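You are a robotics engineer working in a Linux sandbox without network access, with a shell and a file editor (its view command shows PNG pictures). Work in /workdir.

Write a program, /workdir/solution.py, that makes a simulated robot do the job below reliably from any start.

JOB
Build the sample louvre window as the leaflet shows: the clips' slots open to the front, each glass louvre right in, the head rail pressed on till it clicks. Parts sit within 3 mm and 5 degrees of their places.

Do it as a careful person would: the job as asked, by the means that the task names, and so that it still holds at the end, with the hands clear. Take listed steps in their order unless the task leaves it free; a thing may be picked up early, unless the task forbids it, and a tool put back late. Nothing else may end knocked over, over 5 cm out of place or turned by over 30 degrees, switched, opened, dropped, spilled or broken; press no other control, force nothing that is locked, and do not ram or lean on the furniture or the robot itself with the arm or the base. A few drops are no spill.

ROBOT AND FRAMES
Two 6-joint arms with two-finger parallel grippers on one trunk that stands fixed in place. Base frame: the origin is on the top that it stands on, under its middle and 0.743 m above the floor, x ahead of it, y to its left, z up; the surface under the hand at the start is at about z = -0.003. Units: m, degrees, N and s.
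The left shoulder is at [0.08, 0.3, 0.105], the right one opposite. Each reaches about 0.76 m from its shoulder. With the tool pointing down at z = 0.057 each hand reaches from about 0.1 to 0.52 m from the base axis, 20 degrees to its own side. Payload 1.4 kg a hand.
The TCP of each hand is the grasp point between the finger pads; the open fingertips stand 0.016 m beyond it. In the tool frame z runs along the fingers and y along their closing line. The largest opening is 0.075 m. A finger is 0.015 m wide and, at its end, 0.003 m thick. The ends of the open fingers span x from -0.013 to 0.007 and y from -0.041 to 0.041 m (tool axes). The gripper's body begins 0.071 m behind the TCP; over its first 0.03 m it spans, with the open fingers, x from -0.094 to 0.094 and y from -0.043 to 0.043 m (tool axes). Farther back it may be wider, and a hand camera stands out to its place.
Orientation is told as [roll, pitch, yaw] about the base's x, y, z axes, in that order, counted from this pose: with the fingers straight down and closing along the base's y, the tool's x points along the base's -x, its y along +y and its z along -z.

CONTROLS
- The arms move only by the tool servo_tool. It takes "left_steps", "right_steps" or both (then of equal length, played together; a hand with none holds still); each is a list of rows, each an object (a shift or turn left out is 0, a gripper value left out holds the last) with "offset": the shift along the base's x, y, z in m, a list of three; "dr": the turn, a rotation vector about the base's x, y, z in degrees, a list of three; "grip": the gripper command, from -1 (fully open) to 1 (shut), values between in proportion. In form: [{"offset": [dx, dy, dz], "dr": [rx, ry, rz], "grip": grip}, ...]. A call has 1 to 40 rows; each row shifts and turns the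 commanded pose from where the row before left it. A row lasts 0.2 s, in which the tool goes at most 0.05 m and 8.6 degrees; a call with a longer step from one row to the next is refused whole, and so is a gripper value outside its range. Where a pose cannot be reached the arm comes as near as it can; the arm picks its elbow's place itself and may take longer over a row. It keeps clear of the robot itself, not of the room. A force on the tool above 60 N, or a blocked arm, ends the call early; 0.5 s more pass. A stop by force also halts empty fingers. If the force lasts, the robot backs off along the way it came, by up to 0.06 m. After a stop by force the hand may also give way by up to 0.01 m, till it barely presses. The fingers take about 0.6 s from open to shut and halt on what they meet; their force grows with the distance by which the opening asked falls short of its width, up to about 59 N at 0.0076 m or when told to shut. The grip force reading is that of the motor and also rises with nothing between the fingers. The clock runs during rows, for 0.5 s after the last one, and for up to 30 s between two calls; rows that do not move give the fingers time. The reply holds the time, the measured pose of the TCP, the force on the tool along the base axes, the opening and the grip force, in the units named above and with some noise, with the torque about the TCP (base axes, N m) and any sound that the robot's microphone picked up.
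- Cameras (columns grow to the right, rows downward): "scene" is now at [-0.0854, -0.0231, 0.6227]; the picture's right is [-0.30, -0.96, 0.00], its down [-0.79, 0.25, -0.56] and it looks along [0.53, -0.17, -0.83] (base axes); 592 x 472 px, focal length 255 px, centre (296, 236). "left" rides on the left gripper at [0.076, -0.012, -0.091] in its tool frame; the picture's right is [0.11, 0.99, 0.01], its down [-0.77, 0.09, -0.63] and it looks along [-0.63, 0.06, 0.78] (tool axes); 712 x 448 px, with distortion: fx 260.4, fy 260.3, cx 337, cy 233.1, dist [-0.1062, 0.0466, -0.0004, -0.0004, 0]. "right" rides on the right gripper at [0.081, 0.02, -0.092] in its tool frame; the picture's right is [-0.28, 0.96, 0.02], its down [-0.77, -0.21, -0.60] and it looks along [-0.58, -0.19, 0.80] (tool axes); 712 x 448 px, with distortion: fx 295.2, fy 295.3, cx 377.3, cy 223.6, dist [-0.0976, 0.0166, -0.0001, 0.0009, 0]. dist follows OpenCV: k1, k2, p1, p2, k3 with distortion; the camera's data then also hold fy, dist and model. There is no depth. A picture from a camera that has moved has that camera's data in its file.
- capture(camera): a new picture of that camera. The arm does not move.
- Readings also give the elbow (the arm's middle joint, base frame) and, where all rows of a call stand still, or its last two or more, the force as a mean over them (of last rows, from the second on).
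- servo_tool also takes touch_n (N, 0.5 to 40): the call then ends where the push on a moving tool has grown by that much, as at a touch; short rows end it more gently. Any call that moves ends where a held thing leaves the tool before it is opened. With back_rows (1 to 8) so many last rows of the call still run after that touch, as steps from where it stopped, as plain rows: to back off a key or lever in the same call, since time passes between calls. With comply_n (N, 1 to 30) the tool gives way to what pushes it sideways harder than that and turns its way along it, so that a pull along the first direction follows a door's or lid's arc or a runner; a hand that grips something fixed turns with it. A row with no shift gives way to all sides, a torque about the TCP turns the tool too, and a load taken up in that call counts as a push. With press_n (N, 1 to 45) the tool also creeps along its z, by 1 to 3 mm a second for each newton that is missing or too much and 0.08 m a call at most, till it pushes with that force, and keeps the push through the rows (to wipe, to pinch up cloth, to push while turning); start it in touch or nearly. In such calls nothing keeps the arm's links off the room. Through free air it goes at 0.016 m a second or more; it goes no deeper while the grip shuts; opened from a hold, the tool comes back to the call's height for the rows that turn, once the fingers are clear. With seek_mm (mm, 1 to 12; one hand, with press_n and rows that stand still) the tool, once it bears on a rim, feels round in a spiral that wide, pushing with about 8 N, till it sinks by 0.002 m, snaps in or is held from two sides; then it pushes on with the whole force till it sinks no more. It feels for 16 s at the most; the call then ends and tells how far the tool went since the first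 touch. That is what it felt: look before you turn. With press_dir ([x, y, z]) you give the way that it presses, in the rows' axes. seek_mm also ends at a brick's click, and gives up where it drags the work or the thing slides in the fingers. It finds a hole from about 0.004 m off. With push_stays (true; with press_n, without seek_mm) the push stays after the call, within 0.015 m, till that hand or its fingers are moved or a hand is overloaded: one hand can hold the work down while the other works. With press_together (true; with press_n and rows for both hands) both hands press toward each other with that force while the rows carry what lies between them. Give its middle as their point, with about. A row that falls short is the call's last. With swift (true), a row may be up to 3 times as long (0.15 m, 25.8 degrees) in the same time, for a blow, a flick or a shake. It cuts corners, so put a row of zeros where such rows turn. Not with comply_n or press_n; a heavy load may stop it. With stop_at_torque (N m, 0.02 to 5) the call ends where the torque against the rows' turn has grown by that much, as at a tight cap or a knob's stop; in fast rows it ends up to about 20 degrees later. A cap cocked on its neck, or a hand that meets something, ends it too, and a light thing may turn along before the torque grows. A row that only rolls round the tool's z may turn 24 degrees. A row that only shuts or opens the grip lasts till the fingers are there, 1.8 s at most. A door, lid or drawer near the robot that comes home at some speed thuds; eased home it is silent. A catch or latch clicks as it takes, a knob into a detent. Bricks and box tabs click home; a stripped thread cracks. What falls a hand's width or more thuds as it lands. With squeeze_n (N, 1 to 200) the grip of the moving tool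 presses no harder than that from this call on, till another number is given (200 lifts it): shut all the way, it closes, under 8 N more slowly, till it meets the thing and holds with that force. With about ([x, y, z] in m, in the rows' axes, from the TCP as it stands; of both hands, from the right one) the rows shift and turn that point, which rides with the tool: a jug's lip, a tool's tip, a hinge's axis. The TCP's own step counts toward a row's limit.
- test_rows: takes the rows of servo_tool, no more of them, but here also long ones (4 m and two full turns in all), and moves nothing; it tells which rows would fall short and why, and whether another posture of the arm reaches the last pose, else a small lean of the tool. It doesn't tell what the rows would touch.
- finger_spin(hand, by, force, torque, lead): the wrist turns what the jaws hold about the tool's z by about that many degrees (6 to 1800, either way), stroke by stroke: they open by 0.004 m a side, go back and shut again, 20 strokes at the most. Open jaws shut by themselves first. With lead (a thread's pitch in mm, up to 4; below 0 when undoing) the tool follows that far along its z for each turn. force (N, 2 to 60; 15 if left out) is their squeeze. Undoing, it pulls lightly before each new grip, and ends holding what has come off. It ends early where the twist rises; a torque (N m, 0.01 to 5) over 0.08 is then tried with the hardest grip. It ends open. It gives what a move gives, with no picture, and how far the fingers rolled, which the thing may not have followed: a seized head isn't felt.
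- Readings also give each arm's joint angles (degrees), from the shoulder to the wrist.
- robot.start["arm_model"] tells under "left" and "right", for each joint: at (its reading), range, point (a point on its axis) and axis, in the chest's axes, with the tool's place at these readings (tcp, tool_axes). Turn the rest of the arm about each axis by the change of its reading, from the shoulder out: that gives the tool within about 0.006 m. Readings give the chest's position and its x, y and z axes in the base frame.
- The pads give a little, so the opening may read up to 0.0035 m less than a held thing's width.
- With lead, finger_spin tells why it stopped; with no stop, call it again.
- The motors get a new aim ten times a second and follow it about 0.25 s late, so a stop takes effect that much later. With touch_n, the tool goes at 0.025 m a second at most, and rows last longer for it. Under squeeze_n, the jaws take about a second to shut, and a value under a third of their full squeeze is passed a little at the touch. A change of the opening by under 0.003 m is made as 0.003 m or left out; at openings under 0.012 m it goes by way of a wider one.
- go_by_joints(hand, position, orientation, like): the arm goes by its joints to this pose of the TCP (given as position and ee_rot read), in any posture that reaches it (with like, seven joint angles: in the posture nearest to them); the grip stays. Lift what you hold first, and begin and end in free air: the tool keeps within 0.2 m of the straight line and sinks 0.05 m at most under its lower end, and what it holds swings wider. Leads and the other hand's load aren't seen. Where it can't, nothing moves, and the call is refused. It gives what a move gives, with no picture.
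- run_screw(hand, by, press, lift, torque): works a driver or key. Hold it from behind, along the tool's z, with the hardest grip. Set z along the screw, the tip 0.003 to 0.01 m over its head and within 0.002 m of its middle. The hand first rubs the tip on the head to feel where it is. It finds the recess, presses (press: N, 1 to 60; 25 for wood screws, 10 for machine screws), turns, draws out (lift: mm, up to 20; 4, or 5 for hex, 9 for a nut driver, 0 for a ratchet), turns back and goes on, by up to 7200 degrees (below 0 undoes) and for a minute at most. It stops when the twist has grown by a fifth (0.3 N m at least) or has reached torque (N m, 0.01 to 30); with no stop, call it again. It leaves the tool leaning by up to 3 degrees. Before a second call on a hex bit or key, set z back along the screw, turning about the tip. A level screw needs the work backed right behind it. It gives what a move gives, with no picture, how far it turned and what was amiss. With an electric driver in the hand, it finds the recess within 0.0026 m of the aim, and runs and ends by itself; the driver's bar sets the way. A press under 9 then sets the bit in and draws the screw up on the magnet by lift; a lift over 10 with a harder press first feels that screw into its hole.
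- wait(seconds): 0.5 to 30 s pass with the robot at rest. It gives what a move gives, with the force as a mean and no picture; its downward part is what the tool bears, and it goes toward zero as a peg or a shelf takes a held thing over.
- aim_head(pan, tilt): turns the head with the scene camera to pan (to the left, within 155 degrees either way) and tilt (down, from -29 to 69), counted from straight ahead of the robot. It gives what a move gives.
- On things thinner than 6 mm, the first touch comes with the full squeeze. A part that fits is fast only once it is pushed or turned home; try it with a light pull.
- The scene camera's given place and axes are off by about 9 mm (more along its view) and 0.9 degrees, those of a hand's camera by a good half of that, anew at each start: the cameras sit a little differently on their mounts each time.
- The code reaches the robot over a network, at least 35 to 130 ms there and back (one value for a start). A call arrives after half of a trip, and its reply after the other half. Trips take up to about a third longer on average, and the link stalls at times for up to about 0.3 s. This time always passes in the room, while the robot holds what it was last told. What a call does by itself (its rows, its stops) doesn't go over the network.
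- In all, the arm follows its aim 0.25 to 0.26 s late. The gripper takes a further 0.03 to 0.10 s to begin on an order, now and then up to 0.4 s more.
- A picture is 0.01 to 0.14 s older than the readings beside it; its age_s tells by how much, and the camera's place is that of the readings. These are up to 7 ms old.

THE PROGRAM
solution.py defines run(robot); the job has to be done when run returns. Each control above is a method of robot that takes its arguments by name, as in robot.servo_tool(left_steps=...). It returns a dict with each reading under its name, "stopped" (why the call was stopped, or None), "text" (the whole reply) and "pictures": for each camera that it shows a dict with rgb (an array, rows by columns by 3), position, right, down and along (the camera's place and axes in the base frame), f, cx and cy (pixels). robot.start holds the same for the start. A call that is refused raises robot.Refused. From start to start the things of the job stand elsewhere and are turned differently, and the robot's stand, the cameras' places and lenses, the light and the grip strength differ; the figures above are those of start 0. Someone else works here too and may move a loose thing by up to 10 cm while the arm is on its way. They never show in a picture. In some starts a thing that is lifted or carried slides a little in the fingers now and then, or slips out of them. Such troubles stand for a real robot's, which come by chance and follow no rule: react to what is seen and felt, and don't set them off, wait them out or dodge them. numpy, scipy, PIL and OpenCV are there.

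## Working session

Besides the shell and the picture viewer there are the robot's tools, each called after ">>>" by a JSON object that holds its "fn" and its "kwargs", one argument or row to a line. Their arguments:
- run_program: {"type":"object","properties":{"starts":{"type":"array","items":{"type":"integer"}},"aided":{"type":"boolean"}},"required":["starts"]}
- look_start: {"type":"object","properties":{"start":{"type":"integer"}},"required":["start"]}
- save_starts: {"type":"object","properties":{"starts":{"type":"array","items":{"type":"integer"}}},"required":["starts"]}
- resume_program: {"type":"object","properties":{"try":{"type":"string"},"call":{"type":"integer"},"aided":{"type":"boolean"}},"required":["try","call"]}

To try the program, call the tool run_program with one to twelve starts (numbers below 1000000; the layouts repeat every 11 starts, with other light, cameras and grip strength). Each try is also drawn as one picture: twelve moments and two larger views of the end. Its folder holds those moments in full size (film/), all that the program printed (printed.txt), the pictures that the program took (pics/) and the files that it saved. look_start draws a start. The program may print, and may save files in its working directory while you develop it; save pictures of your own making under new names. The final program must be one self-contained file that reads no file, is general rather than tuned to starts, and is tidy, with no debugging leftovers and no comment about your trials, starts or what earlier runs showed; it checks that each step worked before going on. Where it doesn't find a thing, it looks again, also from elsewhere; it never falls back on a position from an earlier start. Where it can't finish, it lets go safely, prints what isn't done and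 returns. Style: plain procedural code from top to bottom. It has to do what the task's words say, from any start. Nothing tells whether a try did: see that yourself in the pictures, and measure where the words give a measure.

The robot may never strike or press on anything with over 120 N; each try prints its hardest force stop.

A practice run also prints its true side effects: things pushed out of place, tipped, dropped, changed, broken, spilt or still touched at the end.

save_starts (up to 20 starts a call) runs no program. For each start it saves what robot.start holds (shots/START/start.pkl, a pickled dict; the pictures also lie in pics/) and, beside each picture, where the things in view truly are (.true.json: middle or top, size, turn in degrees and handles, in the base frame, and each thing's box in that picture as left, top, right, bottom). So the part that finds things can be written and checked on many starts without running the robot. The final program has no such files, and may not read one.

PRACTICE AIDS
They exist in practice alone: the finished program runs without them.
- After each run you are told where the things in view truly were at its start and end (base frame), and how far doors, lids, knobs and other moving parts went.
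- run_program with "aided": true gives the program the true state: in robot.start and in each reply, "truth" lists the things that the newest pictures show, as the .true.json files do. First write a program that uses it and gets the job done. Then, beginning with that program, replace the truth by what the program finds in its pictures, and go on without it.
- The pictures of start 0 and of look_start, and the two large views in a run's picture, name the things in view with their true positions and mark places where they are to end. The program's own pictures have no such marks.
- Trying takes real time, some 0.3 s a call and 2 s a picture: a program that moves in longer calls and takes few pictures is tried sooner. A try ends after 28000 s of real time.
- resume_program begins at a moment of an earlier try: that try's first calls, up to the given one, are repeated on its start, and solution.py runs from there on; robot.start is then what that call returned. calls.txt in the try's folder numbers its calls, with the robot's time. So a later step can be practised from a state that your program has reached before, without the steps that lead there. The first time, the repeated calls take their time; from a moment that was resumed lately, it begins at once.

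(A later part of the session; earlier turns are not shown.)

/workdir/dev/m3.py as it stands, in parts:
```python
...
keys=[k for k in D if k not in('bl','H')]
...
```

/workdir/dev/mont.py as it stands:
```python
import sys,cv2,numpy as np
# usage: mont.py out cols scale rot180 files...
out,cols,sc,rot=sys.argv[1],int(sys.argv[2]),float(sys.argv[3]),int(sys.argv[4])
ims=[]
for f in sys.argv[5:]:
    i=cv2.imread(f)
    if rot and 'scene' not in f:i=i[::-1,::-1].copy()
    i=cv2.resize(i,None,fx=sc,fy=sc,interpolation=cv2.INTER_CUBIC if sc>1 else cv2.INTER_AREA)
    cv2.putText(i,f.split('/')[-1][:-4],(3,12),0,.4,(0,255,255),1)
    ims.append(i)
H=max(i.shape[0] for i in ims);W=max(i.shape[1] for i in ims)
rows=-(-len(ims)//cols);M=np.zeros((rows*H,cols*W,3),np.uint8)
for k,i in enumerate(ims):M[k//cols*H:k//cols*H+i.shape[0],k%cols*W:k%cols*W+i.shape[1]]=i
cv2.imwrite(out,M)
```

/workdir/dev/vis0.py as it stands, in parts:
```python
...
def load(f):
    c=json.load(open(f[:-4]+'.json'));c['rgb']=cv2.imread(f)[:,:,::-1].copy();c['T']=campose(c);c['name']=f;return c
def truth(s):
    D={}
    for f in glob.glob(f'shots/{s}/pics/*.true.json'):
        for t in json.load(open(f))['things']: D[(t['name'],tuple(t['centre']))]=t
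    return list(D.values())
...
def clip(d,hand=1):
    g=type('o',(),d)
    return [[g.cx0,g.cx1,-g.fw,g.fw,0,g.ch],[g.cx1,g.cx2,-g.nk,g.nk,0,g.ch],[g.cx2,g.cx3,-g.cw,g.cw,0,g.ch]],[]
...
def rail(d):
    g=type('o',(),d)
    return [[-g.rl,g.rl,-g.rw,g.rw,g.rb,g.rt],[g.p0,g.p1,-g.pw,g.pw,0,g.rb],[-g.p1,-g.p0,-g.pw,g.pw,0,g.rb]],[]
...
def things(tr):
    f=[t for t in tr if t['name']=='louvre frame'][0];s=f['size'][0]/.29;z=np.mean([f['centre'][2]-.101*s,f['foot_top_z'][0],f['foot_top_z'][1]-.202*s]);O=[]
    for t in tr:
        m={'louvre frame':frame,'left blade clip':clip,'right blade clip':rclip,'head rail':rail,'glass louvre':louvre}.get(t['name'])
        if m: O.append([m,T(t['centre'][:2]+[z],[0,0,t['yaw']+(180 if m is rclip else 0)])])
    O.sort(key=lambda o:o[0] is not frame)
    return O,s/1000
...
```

```bash
cd /workdir; cat dev/m3.py; cat dev/m4.py; cat dev/m5.py; python -c "
import pickle
s=pickle.load(open('shots/0/start.pkl','rb'))
print(s.keys()); print({k:v for k,v in s['pictures']['right'].items() if k!='rgb'}); print({k:v for k,v in s['pictures']['scene'].items() if k!='rgb'}); print(s['arm_model']['right'])"
```

```text
exec(open('dev/vis0.py').read())
C,O,s,D=pickle.load(open('dev/m1.pkl','rb'));O=[[globals()[a],b] for a,b in O]
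D.update(jw=15,wall=2.4,lip=2)
I,U=samples(*frame(D));print(np.bincount(I,minlength=156).reshape(-1,12)[8:])
c=C[2];I=visible(c,c['Tt'],O,s,D,0)[0];print(np.bincount(I,minlength=156).reshape(-1,12)[8:])
keys=[k for k in D if k not in('bl','H')]
bundle(C,O,s,D,keys,[3,3,2,2,2])
pickle.dump((C,[(o[0].__name__,o[1]) for o in O],s,D),open('dev/m1.pkl','wb'))
exec(open('dev/base0.py').read())
exec(open('dev/vis0.py').read())
C,O,s,D=pickle.load(open('dev/m1.pkl','rb'))
def grav(q):
    a=np.radians(q);p2=a[1];p3=a[1]+a[2]-np.pi/2;p4=p3+a[3]-np.pi/2
    t4=-.13*np.sin(p4)*1.0+.02*np.cos(p4);x3=.245*np.cos(p3)+.06*np.sin(p3);t3=t4+x3*2;t2=t3+.264*np.sin(p2)*3.2
    return np.array([0,t2,t3,t4,0,0])*9.8
for h in('right','left'):
  cs=[c for c in C if c['h']==h]
  for useg in(0,1):
    def f(x):
        r=[]
        for c in cs:
            t=toolpose(c['read'],h);q=ik(h,t[:3,3],t[:3,:3]);M=inv(t)@c['T']
            E=inv(c['Tt'])@T(*fk(h,q+x[:6]+useg*grav(q)*np.r_[0,x[12:15],0,0]))@M@T(x[6:9]/1e3,x[9:12])
            r.append(np.r_[E[:3,3]*1e3,logR(E)*5])
        return np.r_[np.ravel(r),x[:6]/2,x[6:9]/3,x[9:12]/.3,x[12:]/.3]
    o=least_squares(f,np.zeros(15),loss='soft_l1');print(h,o.x.round(2));r=o.fun[:6*len(cs)].reshape(-1,6)/[1,1,1,5,5,5];print(' rms',np.sqrt((r**2).mean(0)))
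exec(open('dev/base0.py').read())
exec(open('dev/vis0.py').read())
import io,contextlib
log,mv=pickle.load(open('runs/007_start8/log.pkl','rb'))
h='right';q0=ik(h,mv[1][1],mv[1][2]);p0=mv[1][1]
O,s=things(truth(8));O=O[:1]
byt={r['read']['time_s']:r for r in log};Tt=None
np.set_printoptions(formatter={'float':lambda v:f'{v:5.2f}'})
for _,p,R,r in mv[1:]:
    a,Q=pose(r,h);q=ik(h,a,Q);o=''
    if r['time_s'] in byt:
        c=byt[r['time_s']]['pictures'][h];c['T']=campose(c)
        if Tt is None: Tt=min([coarse(c,c['T'],O,s,D,seed=k) for k in range(4)],key=lambda a:a[1])[0];E0=Tt@inv(c['T']);first=1
        c['Tt']=E0@c['T']
        with contextlib.redirect_stdout(io.StringIO()):bundle([c],O,s,D,[],[4,3,2],objsig=(1e-6,1e-3))
        if first:E0=c['Tt']@inv(c['T']);first=0;cv2.imwrite('dev/a.png',draw(c,c['Tt'],O,s,D)[::-1,::-1])
        E=inv(E0)@c['Tt']@inv(c['T']);j=app(O[0][1],np.array([-113,0,202])*s);o=f"{(app(E,j)-j)*1e3}"
    if o or r['time_s']<12: print(r['time_s'],((p-p0)*1e3).round().astype(int),(a-p0)*1e3,'dq',q-ik(h,p,R),o)
dict_keys(['stopped', 'text', 'time_s', 'left_position', 'left_ee_rot', 'left_force', 'left_wrist_torque', 'left_width', 'left_gripper_force', 'left_joint angles', 'left_elbow', 'right_position', 'right_ee_rot', 'right_force', 'right_wrist_torque', 'right_width', 'right_gripper_force', 'right_joint angles', 'right_elbow', 'chest position', 'chest axes', 'head pan, tilt', 'pictures', 'arm_model'])
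{'position': array([ 0.2247, -0.2789,  0.2201]), 'right': array([ 0.266 ,  0.9637, -0.0224]), 'down': array([ 0.784 , -0.2028,  0.5869]), 'along': array([ 0.5609, -0.1737, -0.8095]), 'f': 295.2, 'cx': 377.3, 'cy': 223.6, 'fy': 295.3, 'dist': array([-0.0976,  0.0166, -0.0001,  0.0009,  0.    ]), 'model': 'radial', 'age_s': 0.046}
{'position': array([-0.0854, -0.0231,  0.6227]), 'right': array([-0.2959, -0.9552,  0.    ]), 'down': array([-0.7928,  0.2456, -0.5579]), 'along': array([ 0.5329, -0.1651, -0.8299]), 'f': 254.6, 'cx': 296.0, 'cy': 236.0, 'age_s': 0.028}
{'at': [0.46, 4.45, 0.0, 100.09, 76.66, 89.75, -0.27], 'range': [[-148.0, 173.0], [-88.0, 118.0], [0.0, 0.0], [2.0, 175.0], [-88.0, 88.0], [2.0, 178.0], [-118.0, 118.0]], 'point': [[0.06, -0.3, -0.0409], [0.08, -0.2998, 0.0], [0.08, -0.2998, 0.0], [0.1005, -0.2997, 0.2632], [0.3527, -0.2976, 0.2598], [0.3906, -0.2974, 0.185], [0.3504, -0.2975, 0.1505]], 'axis': [[0.0, 0.0, 1.0], [-0.008, 1.0, 0.0], [0.0, 0.0, 0.0], [-0.008, 1.0, 0.0], [-0.008, 1.0, 0.0], [-0.9998, -0.008, 0.021], [-0.021, 0.0041, -0.9998]], 'slides': [False, False, False, False, False, False, False], 'tcp': [0.3037, -0.2975, 0.0205], 'tool_axes': [[-0.9997, -0.0126, 0.021], [-0.0125, 0.9999, 0.0044], [-0.021, 0.0041, -0.9998]]}
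```

```bash
cd /workdir; ls runs/004_start0/pics/*.png | wc -l; python dev/mont.py dev/a.png 2 1 1 runs/004_start0/pics/{004_right,011_right,016_right,021_right,028_right,044_left}.png
```

```text
21
```

View /workdir/dev/a.png

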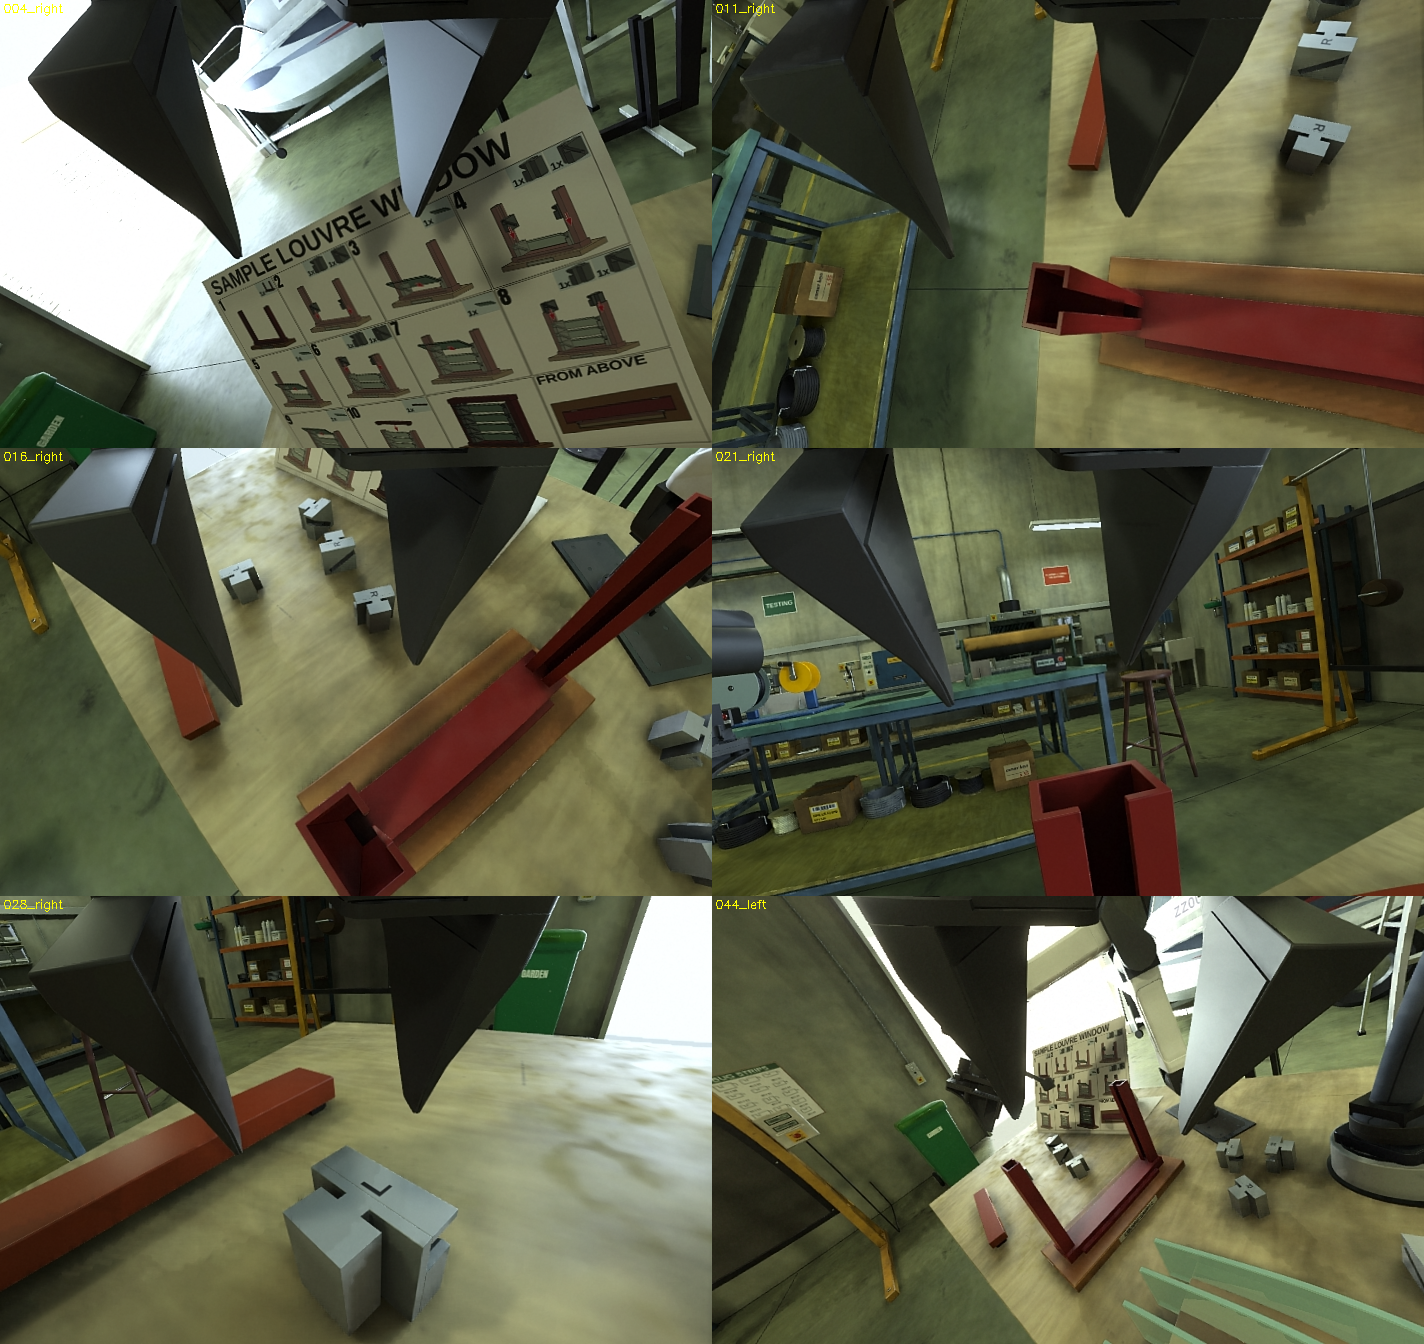

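```bash
cd /workdir; cat > dev/q.py <<'E'
exec(open('dev/vis0.py').read())
for s in range(20):
    d=pickle.load(open(f'shots/{s}/start.pkl','rb'));tr=truth(s)
    g=lambda n:[t for t in tr if t['name']==n]
    f=g('louvre frame')[0];sc=f['size'][0]/.29
    o=[s,round(sc,3),np.round(d['right_position'],2),np.round(d['left_position'],2),d['head pan, tilt']]
    for n in('leaflet','blade stand'):
        for t in g(n):o+=[n[:4],(np.array(t['size'])/(sc if n[0]=='b' else 1)*1e3).round().astype(int),t['centre'][:2],int(t['yaw'])]
    print(*o)
print(set(t['name'] for s in range(20) for t in truth(s)))
E
python dev/q.py; cat runs/008_start0/printed.txt | head -20; ls runs/008_start0 runs/008_start0/film; head -5 runs/008_start0/calls.txt | cut -c1-200
```

```text
0 0.962 [ 0.3  -0.3   0.13] [0.4  0.3  0.12] [-17.2, 56.1] leaf [421 193 266] [0.264, -0.601] 128 blad [130 148  26] [0.287, 0.09] 129
1 0.931 [ 0.3  -0.3   0.13] [0.4  0.3  0.12] [0.6, 59.8] leaf [454 208 286] [0.493, -0.552] 141 blad [130 148  26] [0.206, 0.163] 141
2 0.924 [ 0.4  -0.3   0.13] [0.4  0.3  0.13] [0.4, 60.6] leaf [389 178 246] [0.524, -0.554] 150 blad [130 148  26] [0.262, 0.177] 124
3 1.079 [ 0.29 -0.38  0.13] [0.4  0.3  0.12] [-12.5, 52.4] leaf [394 181 249] [0.531, -0.508] 156 blad [131 148  26] [0.335, 0.123] 149
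4 1.062 [ 0.4  -0.3   0.12] [0.4  0.3  0.12] [-2.4, 53.4] leaf [418 192 264] [0.378, -0.553] 125 blad [130 148  26] [0.28, 0.181] 124
5 0.931 [ 0.4  -0.3   0.12] [0.4  0.3  0.12] [-3.9, 55.5] leaf [402 185 254] [0.446, -0.549] 143 blad [130 148  26] [0.298, 0.169] 130
6 0.976 [ 0.37 -0.49  0.12] [0.4  0.3  0.12] [-5.7, 55.9] leaf [413 189 261] [0.378, -0.605] 135 blad [130 149  26] [0.284, 0.175] 136
7 1.076 [ 0.4  -0.3   0.12] [0.4  0.3  0.12] [0.1, 51.3] leaf [406 186 257] [0.415, -0.509] 133 blad [130 148  26] [0.269, 0.174] 141
8 0.948 [ 0.4  -0.3   0.12] [0.4  0.3  0.12] [-1.0, 52.2] leaf [397 182 251] [0.449, -0.53] 142 blad [130 149  26] [0.213, 0.194] 126
9 0.924 [ 0.4  -0.3   0.12] [0.4  0.3  0.12] [-4.6, 47.6] leaf [409 188 258] [0.453, -0.487] 143 blad [130 148  26] [0.243, 0.187] 144
10 1.028 [ 0.29 -0.37  0.13] [0.4  0.3  0.11] [-3.0, 54.5] leaf [417 191 263] [0.568, -0.527] 134 blad [130 148  26] [0.351, 0.151] 157
11 0.962 [ 0.27 -0.47  0.12] [0.4  0.3  0.12] [-18.5, 53.9] leaf [421 193 266] [0.264, -0.601] 128 blad [130 148  26] [0.287, 0.09] 129
12 0.931 [ 0.3  -0.3   0.13] [0.4  0.3  0.12] [0.2, 57.3] leaf [454 208 286] [0.493, -0.552] 141 blad [130 148  26] [0.206, 0.163] 141
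13 0.924 [ 0.4  -0.3   0.13] [0.4  0.3  0.13] [-3.0, 58.5] leaf [389 178 246] [0.524, -0.554] 150 blad [130 148  26] [0.262, 0.177] 124
14 1.079 [ 0.29 -0.38  0.13] [0.4  0.3  0.12] [-2.4, 52.8] leaf [394 181 249] [0.531, -0.508] 156 blad [131 148  26] [0.335, 0.123] 149
15 1.062 [ 0.4  -0.3   0.12] [0.4  0.3  0.12] [-4.8, 55.2] leaf [418 192 264] [0.378, -0.553] 125 blad [130 148  26] [0.28, 0.181] 124
16 0.931 [ 0.4  -0.3   0.12] [0.4  0.3  0.12] [-5.9, 49.8] leaf [402 185 254] [0.446, -0.549] 143 blad [130 148  26] [0.298, 0.169] 130
17 0.976 [ 0.37 -0.48  0.12] [0.4  0.3  0.12] [-6.9, 57.1] leaf [413 189 261] [0.378, -0.605] 135 blad [130 149  26] [0.284, 0.175] 136
18 1.076 [ 0.4  -0.3   0.12] [0.4  0.3  0.13] [0.3, 51.3] leaf [406 186 257] [0.415, -0.509] 133 blad [130 148  26] [0.269, 0.174] 141
19 0.948 [ 0.4  -0.3   0.12] [0.4  0.3  0.12] [4.9, 54.2] leaf [397 182 251] [0.449, -0.53] 142 blad [130 149  26] [0.213, 0.194] 126
{'louvre frame', 'leaflet', 'blade stand', 'right blade clip', 'left blade clip', 'glass louvre', 'head rail'}
runs/008_start0:
calls.txt
film
film.png
log.pkl
out.txt
pics
printed.txt
solution.py

runs/008_start0/film:
00_0s.png
01_6s.png
02_12s.png
03_12s.png
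04_18s.png
05_23s.png
06_28s.png
07_34s.png
08_39s.png
09_39s.png
10_47s.png
11_47s.png
1 1.2 s servo_tool
2 2.3 s servo_tool
3 3.5 s servo_tool
4 4.6 s servo_tool
5 5.6 s servo_tool
```

```bash
cd /workdir; mkdir -p src; cat > src/a.py <<'E'
"""Builds the sample louvre window: four times two clips and a louvre, then the head rail.

Lengths are in mm, angles in degrees and poses are 4 x 4 matrices. One Kalman filter holds
the errors of the arms and cameras and the poses of all things. It is fed by fitting the
edges of box models to the pictures.
"""
import itertools
from types import SimpleNamespace

import cv2
import numpy as np
from scipy.linalg import block_diag
from scipy.sparse.csgraph import dijkstra
from scipy.spatial.distance import cdist
from scipy.spatial.transform import Rotation

# ------------------------------------------------------------------ geometry

X, Y, Z = np.eye(3)
inv, norm = np.linalg.inv, np.linalg.norm
W = SimpleNamespace()  # what is known about the robot and the room


def pose(shift=(0, 0, 0), turn=(0, 0, 0)):
    shift, turn = np.broadcast_arrays(shift, turn)
    m = np.zeros(shift.shape[:-1] + (4, 4))
    m[..., :3, :3] = Rotation.from_rotvec(np.radians(turn)).as_matrix()
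    m[..., :3, 3] = shift
    m[..., 3, 3] = 1
    return m


def spin(axis, angle, shift=(0, 0, 0)):
    return pose(shift, np.multiply.outer(angle, axis))


def turn_of(m):
    return Rotation.from_matrix(m[..., :3, :3].copy()).as_rotvec(degrees=True)


def apply(m, points):
    points = np.asarray(points, float)
    shift = m[..., :3, 3] if points.ndim == 1 else m[..., None, :3, 3]
    return points @ np.swapaxes(m[..., :3, :3], -1, -2) + shift


def plus(m, step):
    """Shifts a pose and turns it about its own origin."""
    out = pose(turn=step[..., 3:]) @ m
    out[..., :3, 3] = m[..., :3, 3] + step[..., :3]
    return out


def minus(a, b):
    return np.concatenate([(a - b)[..., :3, 3], turn_of(a @ inv(b))], -1)


def yaw_of(m):
    return np.degrees(np.arctan2(m[..., 1, 0], m[..., 0, 0]))


def wrap(angle):
    return (angle + 180) % 360 - 180


def grid(*axes):
    return np.stack(np.meshgrid(*axes, indexing="ij"), -1).reshape(-1, len(axes)).astype(float)


def box_distance(boxes, points):
    """Signed distance to the nearest of the boxes (x0, x1, y0, y1, z0, z1)."""
    d = np.maximum(boxes[:, ::2] - points[:, None], points[:, None] - boxes[:, 1::2])
    return (norm(np.maximum(d, 0), axis=2) + np.minimum(d.max(2), 0)).min(1)


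def behind_boxes(boxes, points, eye):
    ray = (eye - points + 1e-7)[:, None]
    a = (boxes[:, ::2] + 0.15 - points[:, None]) / ray
    b = (boxes[:, 1::2] - 0.15 - points[:, None]) / ray
    enter, leave = np.minimum(a, b).max(2), np.maximum(a, b).min(2)
    return (np.maximum(enter, 0) < np.minimum(leave, 1)).any(1)


def behind_balls(centres, radii, points, eye):
    outside = norm(centres - eye, axis=1) > radii + 15
    centres, radii, ray = centres[outside] - eye, radii[outside], points - eye
    along = np.clip(ray @ centres.T / (ray * ray).sum(1)[:, None], 0, 1)
    return (norm(along[..., None] * ray[:, None] - centres, axis=2) < radii).any(1)


# ------------------------------------------------------------------ the parts at nominal size


def mirrored(*boxes):
    return list(boxes) + [(-b[1], -b[0]) + b[2:] for b in boxes]


def model(name, boxes, step, lines=(), **more):
    """A union of boxes, with points and directions along its edges and further lines."""
    boxes, points, directions = np.array(boxes, float), [], []
    edges = [(np.array(a, float), np.array(b, float), False)
             for line in lines for a, b in zip(line, line[1:])]
    for box in boxes:
        corners = itertools.combinations(grid(*box.reshape(3, 2)), 2)
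        edges += [(a, b, True) for a, b in corners if (a != b).sum() == 1]
    for a, b, of_box in edges:
        count, direction = max(1, int(norm(b - a) / step)), (b - a) / norm(b - a)
        p = a + np.outer((np.arange(count) + 0.5) / count, b - a)
        if of_box:
            around = grid((-0.2, 0.2), (-0.2, 0.2)) @ [np.roll(direction, 1), np.roll(direction, 2)]
            p = p[sum(box_distance(boxes, p + d) < 0 for d in around) % 2 == 1]
        points += list(p)
        directions += [direction] * len(p)
    low, high = boxes[:, ::2].min(0), boxes[:, 1::2].max(0)
    hull = np.array(more.pop("hull", [np.c_[low, high].ravel()]), float)
    return SimpleNamespace(name=name, boxes=boxes, hull=hull, points=np.array(points),
                           directions=np.array(directions), corners=grid(*np.c_[low, high]),
                           middle=(low + high) / 2, radius=norm(high - low) / 2, **more)


def clip_model(name, side):
    """x runs from the foot to the slotted face; the slot opens toward side * y."""
    boxes = [(-17, -3, -12, 12, -20, 20), (-3, 0.4, -4.5, 4.5, -20, 20), (0.4, 17, -22, 22, -20, 20)]
    slot = [[(17, side * y, z) for y, z in
             ((22, 17), (14, 9.5), (-15.5, -11.2), (-11.7, -16.6), (14, 1.4), (22, 4.8))]]
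    return model(name, boxes, 1.5, slot if side else (), side=side, colour="grey",
                 core=grid((-10, 8), (-8, 8), (-10, 15)), spacing=(3, 10, 360))


JAMB_X, JAMB_TOP, SILL_TOP, CLIP_X, CLIP_HEIGHT, SLOT_SLOPE = 113, 202, 32, 103, 40, 35

# The frame's front, marked by the nose of the sill, is its -y.
FRAME = model(
    "frame",
    [(-145, 145, -55, 55, 0, 16), (-125, 125, -22, 22, 16, 32), (-100, 100, -30, -22, 17, 24)]
    + mirrored((120.5, 122.9, -12.5, 12.5, 32, 202), (103.1, 122.9, -14.9, -12.5, 32, 202),
               (103.1, 122.9, 12.5, 14.9, 32, 202), (103.1, 105.5, 5, 12.5, 32, 202),
               (103.1, 105.5, -12.5, -5, 32, 202)),
    3, hull=[(-145, 145, -55, 55, 0, 16), (-125, 125, -30, 22, 16, 32)]
    + mirrored((103, 123, -15, 15, 32, 202)), colour="red", spacing=(6, 4, 180),
    core=np.r_[grid((0, -35, 35, -70, 70), (-12, 12), 30), grid((-113, 113), 0, (70, 110, 150, 190))])
CLIP = clip_model("clip", 0)
LEFT_CLIP, RIGHT_CLIP = clip_model("left clip", -1), clip_model("right clip", 1)
LOUVRE = model("louvre", [(-97.6, 97.6, -3, 3, -35, 35)], 2)
RAIL = model("head rail", [(-125, 125, -18, 18, 0, 15.5)] + mirrored((107, 119, -11.5, 11.5, -10, 0)),
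             2, colour="red", spacing=(5, 4, 180), core=grid((0, -60, 60, -115, 115), (-9, 9), 12))
STAND_SLOTS = (-57, -19, 19, 57)
STAND = model("stand", [(-65, 65, -74, 74, 0, 26)], 3)
FULL_STAND = model("stand with louvres",
                   [(-65, 65, -74, 74, 0, 26)] + [(-97.6, 97.6, y - 3, y + 3, 8, 78) for y in STAND_SLOTS],
                   3, colour="cyan", spacing=(5, 4, 180), core=grid((0, -85, 85), (-19, 19, -57, 57), 65))
E
cat > src/b.py <<'E'


# ------------------------------------------------------------------ arms

LOWEST = np.array([-148, -88, 2, -88, 2, -118.0])
HIGHEST = np.array([148, 118, 175, 88, 178, 118.0])
DOWN = spin(Y, 180)

# Balls (x, y, z, radius) that cover each link; a finger's are (x, z, radius).
LINK_BALLS = [np.array(balls, float) for balls in (
    [(0, 0, -60, 45), (20, 0, 0, 48)],
    [(0, 0, z, 38) for z in (45, 90, 135, 180, 220)] + [(0, 0, 264, 48)],
    [(10, 0, 55, 45), (55, 0, 60, 42), (245, 0, 60, 42)] + [(x, 0, 60, 32) for x in (100, 135, 170, 205)],
    [(35, 0, -5, 32), (70, 0, -30, 32), (72, 0, -74, 38)],
    [(-44, 0, z, 30) for z in (-95, -125, -155, -180)] + [(x, 0, -120, 9) for x in (0, 20, 40, 60)]
    + [(x, y, -73, 14) for x in (-85, -58, -30, -2) for y in (-38, -13, 13, 38)])]
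FINGER_BALLS = np.array([
    (5, 14, 2), (-4, 14, 2), (4, 7, 3.5), (-6, 7, 3.5), (4, 0, 5), (-8, 0, 5), (4, -8, 7), (-17, -8, 7),
    (3, -18, 9), (-14, -18, 9), (-31, -18, 9), (2, -31, 12), (-22, -31, 12), (-47, -31, 12),
    (1, -50, 16), (-24, -50, 16), (-48, -50, 16), (-72, -52, 16)], float)


def chain(arm, q):
    """Poses of the links at joint angles q; the last one is the tool."""
    q = np.asarray(q, float).T
    turret = spin(Z, q[0], arm.shoulder)
    upper = turret @ spin(Y, q[1], (20, 0, 0))
    fore = upper @ spin(Y, q[2] - 90, (0, 0, 264))
    wrist = fore @ spin(Y, q[3] - 90, (245, 0, 60))
    hand = wrist @ spin(X, 90 - q[4], (0, 0, -74)) @ spin(Z, -q[5]) @ spin(Y, 180, (-44, 0, -166.3))
    return turret, upper, fore, wrist, hand


def angles(arm, m):
    """Joint angles for tool poses; out of reach, they come out beyond their limits."""
    wx, wy, wz = (apply(m, (-44, 0, -166.3)) - arm.shoulder).T
    swing = np.degrees(np.arctan2(wy, wx))
    r = spin(Z, -swing) @ m @ DOWN
    pitch = np.arctan2(r[..., 0, 2], r[..., 2, 2])
    out, up = np.hypot(wx, wy) - 20 + 74 * np.sin(pitch), wz + 74 * np.cos(pitch)
    a, b, d = 264, np.hypot(245, 60), np.hypot(out, up)
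    lean = np.arctan2(out, up) - np.arccos(np.clip((a * a + d * d - b * b) / (2 * a * d), -1, 1))
    elbow = np.pi + np.arctan2(60, 245) - np.arccos(np.clip((a * a + b * b - d * d) / (2 * a * b), -1, 1))
    rest = np.degrees([lean, elbow * (d < a + b - 4), pitch + np.pi - lean - elbow,
                       np.arccos(np.clip(-r[..., 1, 2], -1, 1)), -np.arctan2(r[..., 1, 0], r[..., 1, 1])])
    return np.array([swing, *rest]).T


def leeway(q):
    return np.minimum(q - LOWEST, HIGHEST - q).min(-1)


def joint_error(arm, q, x):
    """True less read joint angles: offsets, sag under weight, play and a wandering rest."""
    upper, fore, hand = np.radians(np.cumsum(q[..., 1:4], -1) - (0, 90, 180)).T
    wrist = 0.2 * np.cos(hand) - 1.3 * np.sin(hand)
    elbow = wrist + 4.8 * np.cos(fore) + 1.2 * np.sin(fore)
    load = np.array([0 * hand, elbow + 8.3 * np.sin(upper), elbow, wrist, 0 * hand, 0 * hand]).T
    return (x[..., arm.offset] + (0.1 + x[..., arm.sag]) * load
            - x[..., arm.play] * arm.flank + x[..., arm.wander])


def tool(arm, x=None):
    x = W.x if x is None else x
    return chain(arm, arm.q + joint_error(arm, arm.q, x))[-1]


def solve(arm, m):
    """Joint readings at which the tool truly has these poses."""
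    q = angles(arm, m)
    return q - joint_error(arm, q, W.x)


def balls(arm, q, width=None):
    """Centres and radii of the balls that cover an arm at joint readings q."""
    x, z, r = FINGER_BALLS.T
    y = (arm.width if width is None else width) / 2 + r
    hand = np.vstack([LINK_BALLS[-1], np.r_[apply(arm.mount, (0, 0, -14)), 19],
                      np.c_[x, y, z, r], np.c_[x, -y, z, r]])
    local = LINK_BALLS[:-1] + [hand]
    links = chain(arm, q + joint_error(arm, q, W.x))
    return (np.concatenate([apply(m, b[:, :3]) for m, b in zip(links, local)], -2),
            np.concatenate([b[:, 3] for b in local]))


# ------------------------------------------------------------------ the estimate


def unknowns(sigmas):
    index = len(W.x) + np.arange(len(sigmas))
    W.x = np.r_[W.x, np.zeros(len(sigmas))]
    W.cov = block_diag(W.cov, np.diag(np.square(sigmas)))
    return index


def read_tool(reply, name):
    turn = Rotation.from_euler("xyz", reply[name + "_ee_rot"], degrees=True).as_rotvec(degrees=True)
    return pose(np.multiply(reply[name + "_position"], 1000), turn) @ DOWN


def read_camera(picture):
    axes = np.array([picture["right"], picture["down"], picture["along"]]).T
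    return pose(np.multiply(picture["position"], 1000), turn_of(axes))


def new_arm(name, side):
    start = W.robot.start
    at = read_tool(start, name)
    arm = SimpleNamespace(
        name=name, shoulder=np.array([60, 300 * side, 105.0]), command=at, flank=np.zeros(6),
        width=start[name + "_width"] * 1000, mount=inv(at) @ read_camera(start["pictures"][name]),
        offset=unknowns([0.8, 0.8, 1, 1.5, 2, 3]), sag=unknowns([0.05] * 6),
        play=unknowns([0.15] * 6), wander=unknowns(WANDER), bracket=unknowns([4] * 3 + [0.4] * 3))
    arm.q = angles(arm, at)
    return arm


WANDER = np.array([0.12, 0.12, 0.15, 0.2, 0.25, 0.3])


def begin(robot):
    W.robot, W.random = robot, np.random.default_rng(0)
    W.x, W.cov, W.things, W.heard = np.zeros(0), np.zeros((0, 0)), [], ""
    W.table, W.size = unknowns([6, 0.06])
    W.head = unknowns([7, 7, 12, 0.7, 0.7, 0.7])
    W.left, W.right = W.arms = new_arm("left", 1), new_arm("right", -1)


def moved(arm, at):
    """Takes in a new reading of the tool; the farther it went, the less the old error holds."""
    q = angles(arm, at)
    keep = np.exp(-abs(q - arm.q).sum() / 25 - abs(q - arm.q) / 5)
    arm.flank = np.clip(arm.flank + (q - arm.q) / 0.17, -1, 1)
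    arm.q, i = q, arm.wander
    W.x[i] *= keep
    W.cov[i] *= keep[:, None]
    W.cov[:, i] *= keep
    W.cov[i, i] += WANDER ** 2 * (1 - keep ** 2)


def is_arm(holder):
    return holder is W.left or holder is W.right


def place(thing, x=None):
    """Pose of a thing, of a tool or (for None) of the table top."""
    x = W.x if x is None else x
    if thing is None:
        return pose(np.multiply.outer(x[..., W.table] - 4, Z))
    if is_arm(thing):
        return tool(thing, x)
    return place(thing.on, x) @ plus(thing.pose, x[..., thing.index])


def size(thing=None):
    return np.exp(W.x[W.size if thing is None else thing.size])


def loose(shift, turn):
    """Uncertainty of a thing that rests on something level."""
    return np.array([shift, shift, 0.1, 0.05, 0.05, turn])


def doubt(thing, sigmas):
    W.cov[thing.index, thing.index] += np.square(sigmas)


def put(thing, on, at, sigmas):
    """Notes that a thing now has this pose and rides on a tool, a thing or the table."""
    thing.on, thing.pose = on, inv(place(on)) @ at
    W.x[thing.index] = W.cov[thing.index] = W.cov[:, thing.index] = 0
    doubt(thing, sigmas)


def new_thing(kind, on, at, sigmas):
    thing = SimpleNamespace(number=len(W.x), kind=kind, index=unknowns(np.zeros(6)), size=W.size)
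    put(thing, on, at, sigmas)
    W.things.append(thing)
    return thing


def held(arm):
    return next((t for t in W.things if t.on is arm), None)
E
cat > src/d.py <<'E'


# ------------------------------------------------------------------ moving

POLE = np.array([(0, 0, 20, 60), (0, 0, 55, 55)] + [(-z / 10, 0, z, 38) for z in range(100, 600, 35)], float)
PLATES = np.array([(-20, 70, -400, -200, -10, 22), (-20, 70, 200, 400, -10, 22)], float)
JOINT_COST = np.array([1, 1, 1, 0.6, 0.5, 0.25])


def room(centres, radii, skip=()):
    """Free space between each ball and the things on the table."""
    gap = np.full(len(centres), 60.0)
    for thing in W.things:
        if not any(thing is t for t in skip):
            at, s = place(thing), size(thing)
            near = norm(centres - apply(at, thing.kind.middle * s), axis=1) < thing.kind.radius * s + 100
            if near.any():
                d = box_distance(thing.kind.hull * s, apply(inv(at), centres[near])) - radii[near]
                gap[near] = np.minimum(gap[near], d)
    return gap


def clearance(arm, q, width=None, skip=()):
    """Least free space round the arm and its load for each row of joint readings."""
    centres, radii = balls(arm, q, width)
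    own = norm(centres[:, 18:, None] - centres[:, None, :7], axis=3) - radii[18:, None] - radii[:7]
    centres, radii, load = centres[:, 4:], radii[4:], held(arm)
    if load and not any(load is t for t in skip):
        points = np.r_[load.kind.corners, load.kind.points[::8]] * size()
        carried = chain(arm, q + joint_error(arm, q, W.x))[-1] @ inv(tool(arm)) @ place(load)
        centres = np.concatenate([centres, apply(carried, points)], 1)
        radii, skip = np.r_[radii, np.zeros(len(points))], (*skip, load)
    other = W.left if arm is W.right else W.right
    fixed = np.r_[np.column_stack(balls(other, other.q)), POLE]
    flat, flat_radii = centres.reshape(-1, 3), np.tile(radii, len(q))
    gap = np.minimum.reduce([(cdist(flat, fixed[:, :3]) - fixed[:, 3]).min(1), box_distance(PLATES, flat),
                             flat[:, 2] - place(None)[2, 3]]) - flat_radii
    gap = np.minimum(gap, room(flat, flat_radii, skip))
    return np.minimum(gap.reshape(len(q), -1).min(1), own.min((1, 2)))


def send(arm, commands, width=None, still=1, **options):
    """Runs the tool through commanded poses, then sets the opening. False if it was stopped."""
    poses = np.array([arm.command, *commands])
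    steps = minus(poses[1:], poses[:-1]) if len(commands) else []
    rows = [{"offset": (s[:3] / 1000).tolist(), "dr": s[3:].tolist()} for s in steps]
    if width is not None:
        rows.append({"grip": float(np.clip(1 - width / 37.5, -1, 1))})
    rows += [{"offset": [0, 0, 0]}] * still
    arm.command = poses[-1]
    for i in range(0, len(rows), 40):
        reply = W.robot.servo_tool(**{arm.name + "_steps": rows[i:i + 40]}, **options)
        W.heard += str(reply.get("heard") or "")
        for each in W.arms:
            each.width = reply[each.name + "_width"] * 1000
            moved(each, read_tool(reply, each.name))
        if reply["stopped"] or any("out of reach" in key for key in reply):
            arm.command = read_tool(reply, arm.name)
            return False
    return True


def line(a, b, step=25.0, turn=6.0):
    d = minus(b, a)
    count = int(max(norm(d[:3]) / step, norm(d[3:]) / turn)) + 1
    return plus(a, np.outer(np.arange(1, count + 1) / count, d))


def glide(arm, *targets, step=25.0, **options):
    """Moves the tool along straight lines."""
    commands = [arm.command]
    for target in targets:
        commands += list(line(commands[-1], chain(arm, solve(arm, target))[-1], step, min(step, 6)))
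    return send(arm, commands[1:], **options)


def between(a, b, step):
    return np.linspace(a, b, int(norm((b - a) * JOINT_COST) / step) + 2)


def route(arm, goal):
    """Corners of a free way in joint space, or None."""
    start = angles(arm, arm.command)
    ends = np.array([start, goal])
    need = min(22, clearance(arm, ends).min() - 2)
    if clearance(arm, between(start, goal, 2)).min() > need:
        return ends
    share = np.clip(W.random.uniform(-0.3, 1.3, (500, 1)), 0, 1)
    nodes = start + share * (goal - start)
    nodes += W.random.normal((0, -0.6, -0.3, -0.5, 0, 0), 1, (500, 6)) * W.random.uniform(3, 30, (500, 1))
    nodes = nodes[leeway(nodes) > 4]
    nodes = nodes[abs(angles(arm, chain(arm, nodes)[-1]) - nodes).max(1) < 1]
    nodes = np.r_[ends, nodes[clearance(arm, nodes) > 25]]
    cost, free = cdist(nodes * JOINT_COST, nodes * JOINT_COST) + 5, set()
    for _ in range(400):
        before = dijkstra(cost, indices=1, return_predecessors=True)[1]
        if before[0] < 0:
            break
        way = [0]
        while way[-1] != 1:
            way.append(before[way[-1]])
        for a, b in zip(way, way[1:]):
            if (a, b) not in free and clearance(arm, between(nodes[a], nodes[b], 2)).min() <= need:
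                cost[a, b] = cost[b, a] = np.inf
                cost[max(a, b)] += 3
                break
            free.add((a, b))
        else:
            return nodes[way]
    return None


def travel(arm, goal):
    """Takes the arm to these joint readings, round whatever is in the way."""
    way = route(arm, goal)
    if way is None:
        return False
    commands = [arm.command]
    for a, b in zip(way, way[1:]):
        for m in chain(arm, between(a, b, 4)[1:])[-1]:
            commands += list(line(commands[-1], m, 45, 8.3))
    return send(arm, commands[1:], still=2)
E
cat > dev/t2.py <<'E'

def overview(arm, bearing, reach, height, tilt, side=0, roll=0):
    return spin(Z, bearing, arm.shoulder*(1,1,0)) @ spin(Y, -tilt, (reach, 0, height)) @ spin(X, side) @ spin(Z, roll) @ DOWN

def run(robot):
    begin(robot)
    for arm in W.arms:
        at = tool(arm); d = at[:3,3]-arm.shoulder; b=np.degrees(np.arctan2(d[1],d[0])); r=np.hypot(*d[:2])
        glide(arm, overview(arm,b,r,160,8), overview(arm,b,r,240,28), overview(arm,b,r,340,48))
    robot.aim_head(pan=-15,tilt=55)
    robot.capture(camera='scene')
    for arm,views in ((W.right,[(5,300,340,48,0,0),(-10,280,350,55,-35,-30),(0,450,300,48,0,0),(15,520,260,50,0,-40),(30,400,330,50,0,50),(50,280,320,42,0,0),(70,350,300,38,0,-60),(30,250,300,60,15,10)]),
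                      (W.left,[(-20,300,330,46,0,0),(-50,300,300,40,0,40),(-45,330,280,70,-10,0),(-35,420,280,50,-30,-50)])):
        for v in views:
            q=solve(arm,overview(arm,*v)); print(v,leeway(q).round(),clearance(arm,q[None]).round())
            if leeway(q)>2: print(travel(arm,q)); robot.capture(camera=arm.name)
        travel(arm,solve(arm,overview(arm,0,220,340,50)))
E
cat > dev/wrap.py <<'E'


# ---- dev wrapper
import sys as _sys, pickle as _pk, time as _tm, traceback as _tb
np.set_printoptions(precision=2,suppress=True,linewidth=170)
class _Log:
    def __init__(s,r):
        s.r=r;s.start=r.start;s.Refused=r.Refused;s.log=[('start',{},s.slim(r.start))]
    def slim(s,r):
        r=dict(r)
        if r.get('pictures'):r['pictures']={k:{a:b for a,b in v.items() if a!='rgb'} for k,v in r['pictures'].items()}
        return r
    def __getattr__(s,n):
        def f(**k):
            r=getattr(s.r,n)(**k);s.log.append((n,k,s.slim(r)))
            x=[str(r[a])[:150] if a in('stopped','heard') else a for a in r if r[a] is not None and (a in('stopped','heard') or len(a)>24)]
            if x:print('  !!',len(s.log)-1,x)
            return r
        return f
_run=run
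def run(robot):
    if getattr(robot,'fake',0):return _run(robot)
    o=_sys.stdout;_sys.stdout=open('out.txt','w');L=_Log(robot);t=_tm.process_time();t1=_tm.time()
    try:_run(L)
    except BaseException:_tb.print_exc(file=_sys.stdout)
    finally:
        print('cpu',round(_tm.process_time()-t),'real',round(_tm.time()-t1),'calls',len(L.log))
        _sys.stdout.close();_sys.stdout=o;_pk.dump(L.log,open('log.pkl','wb'))
        print(''.join(open('out.txt').readlines()[-2:]))
E
cat > dev/fake.py <<'E'
import pickle,numpy as np,cv2,glob
from scipy.spatial.transform import Rotation as Rot
class Dry:
    fake=1;Refused=KeyError
    def __init__(s,n): s.start=pickle.load(open(f'shots/{n}/start.pkl','rb'));s.r=dict(s.start)
    def servo_tool(s,**k):
        for h in('left','right'):
            for w in k.get(h+'_steps',[]):
                o,d=np.array(w.get('offset',[0,0,0.])),np.array(w.get('dr',[0,0,0.]));assert np.linalg.norm(o)<=.05 and np.linalg.norm(d)<=8.6
                s.r[h+'_position']=s.r[h+'_position']+o;s.r[h+'_ee_rot']=(Rot.from_rotvec(d,degrees=True)*Rot.from_euler('xyz',s.r[h+'_ee_rot'],degrees=True)).as_euler('xyz',degrees=True)
        return s.r
    def capture(s,**k): return s.start
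    def aim_head(s,**k): return s.r
class End(BaseException):pass
class Replay:
    fake=1;Refused=KeyError
    def __init__(s,d,stop=None):
        s.d=glob.glob(f'runs/{d}')[0];s.all=pickle.load(open(s.d+'/log.pkl','rb'));s.log=s.all[:1];s.start=s.get(0);s.stop=stop or len(s.all)
    def get(s,i):
        r=dict(s.all[i][2])
        if r.get('pictures'):
            r['pictures']={k:dict(v,rgb=im[:,:,::-1].copy()) for k,v in r['pictures'].items() for im in [cv2.imread(f'{s.d}/pics/{i:03d}_{k}.png')] if im is not None}
        return r
    def __getattr__(s,n):
        def f(**k):
            i=len(s.log)
            if i>=s.stop:raise End('end of log')
            if s.all[i][0]!=n or set(k)!=set(s.all[i][1]):raise End(f'diverged at {i}: {n} {list(k)} vs {s.all[i][0]} {list(s.all[i][1])}')
            s.log.append(s.all[i]);return s.get(i)
        return f
E
cat src/a.py src/b.py src/d.py dev/t2.py dev/wrap.py > solution.py; python -c "
exec(open('dev/fake.py').read())
import time;t=time.time()
import solution;print(time.time()-t);solution.run(Dry(6));print(time.time()-t)"
```

```text
0.11976242065429688
(5, 300, 340, 48, 0, 0) 17.0 [60.]
True
(-10, 280, 350, 55, -35, -30) 11.0 [60.]
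True
(0, 450, 300, 48, 0, 0) 28.0 [60.]
True
(15, 520, 260, 50, 0, -40) 40.0 [60.]
True
(30, 400, 330, 50, 0, 50) 29.0 [60.]
True
(50, 280, 320, 42, 0, 0) 13.0 [60.]
True
(70, 350, 300, 38, 0, -60) 17.0 [49.]
True
(30, 250, 300, 60, 15, 10) 35.0 [60.]
True
(-20, 300, 330, 46, 0, 0) 17.0 [60.]
True
(-50, 300, 300, 40, 0, 40) 17.0 [60.]
True
(-45, 330, 280, 70, -10, 0) 56.0 [60.]
True
(-35, 420, 280, 50, -30, -50) 37.0 [60.]
True
0.23049592971801758
```

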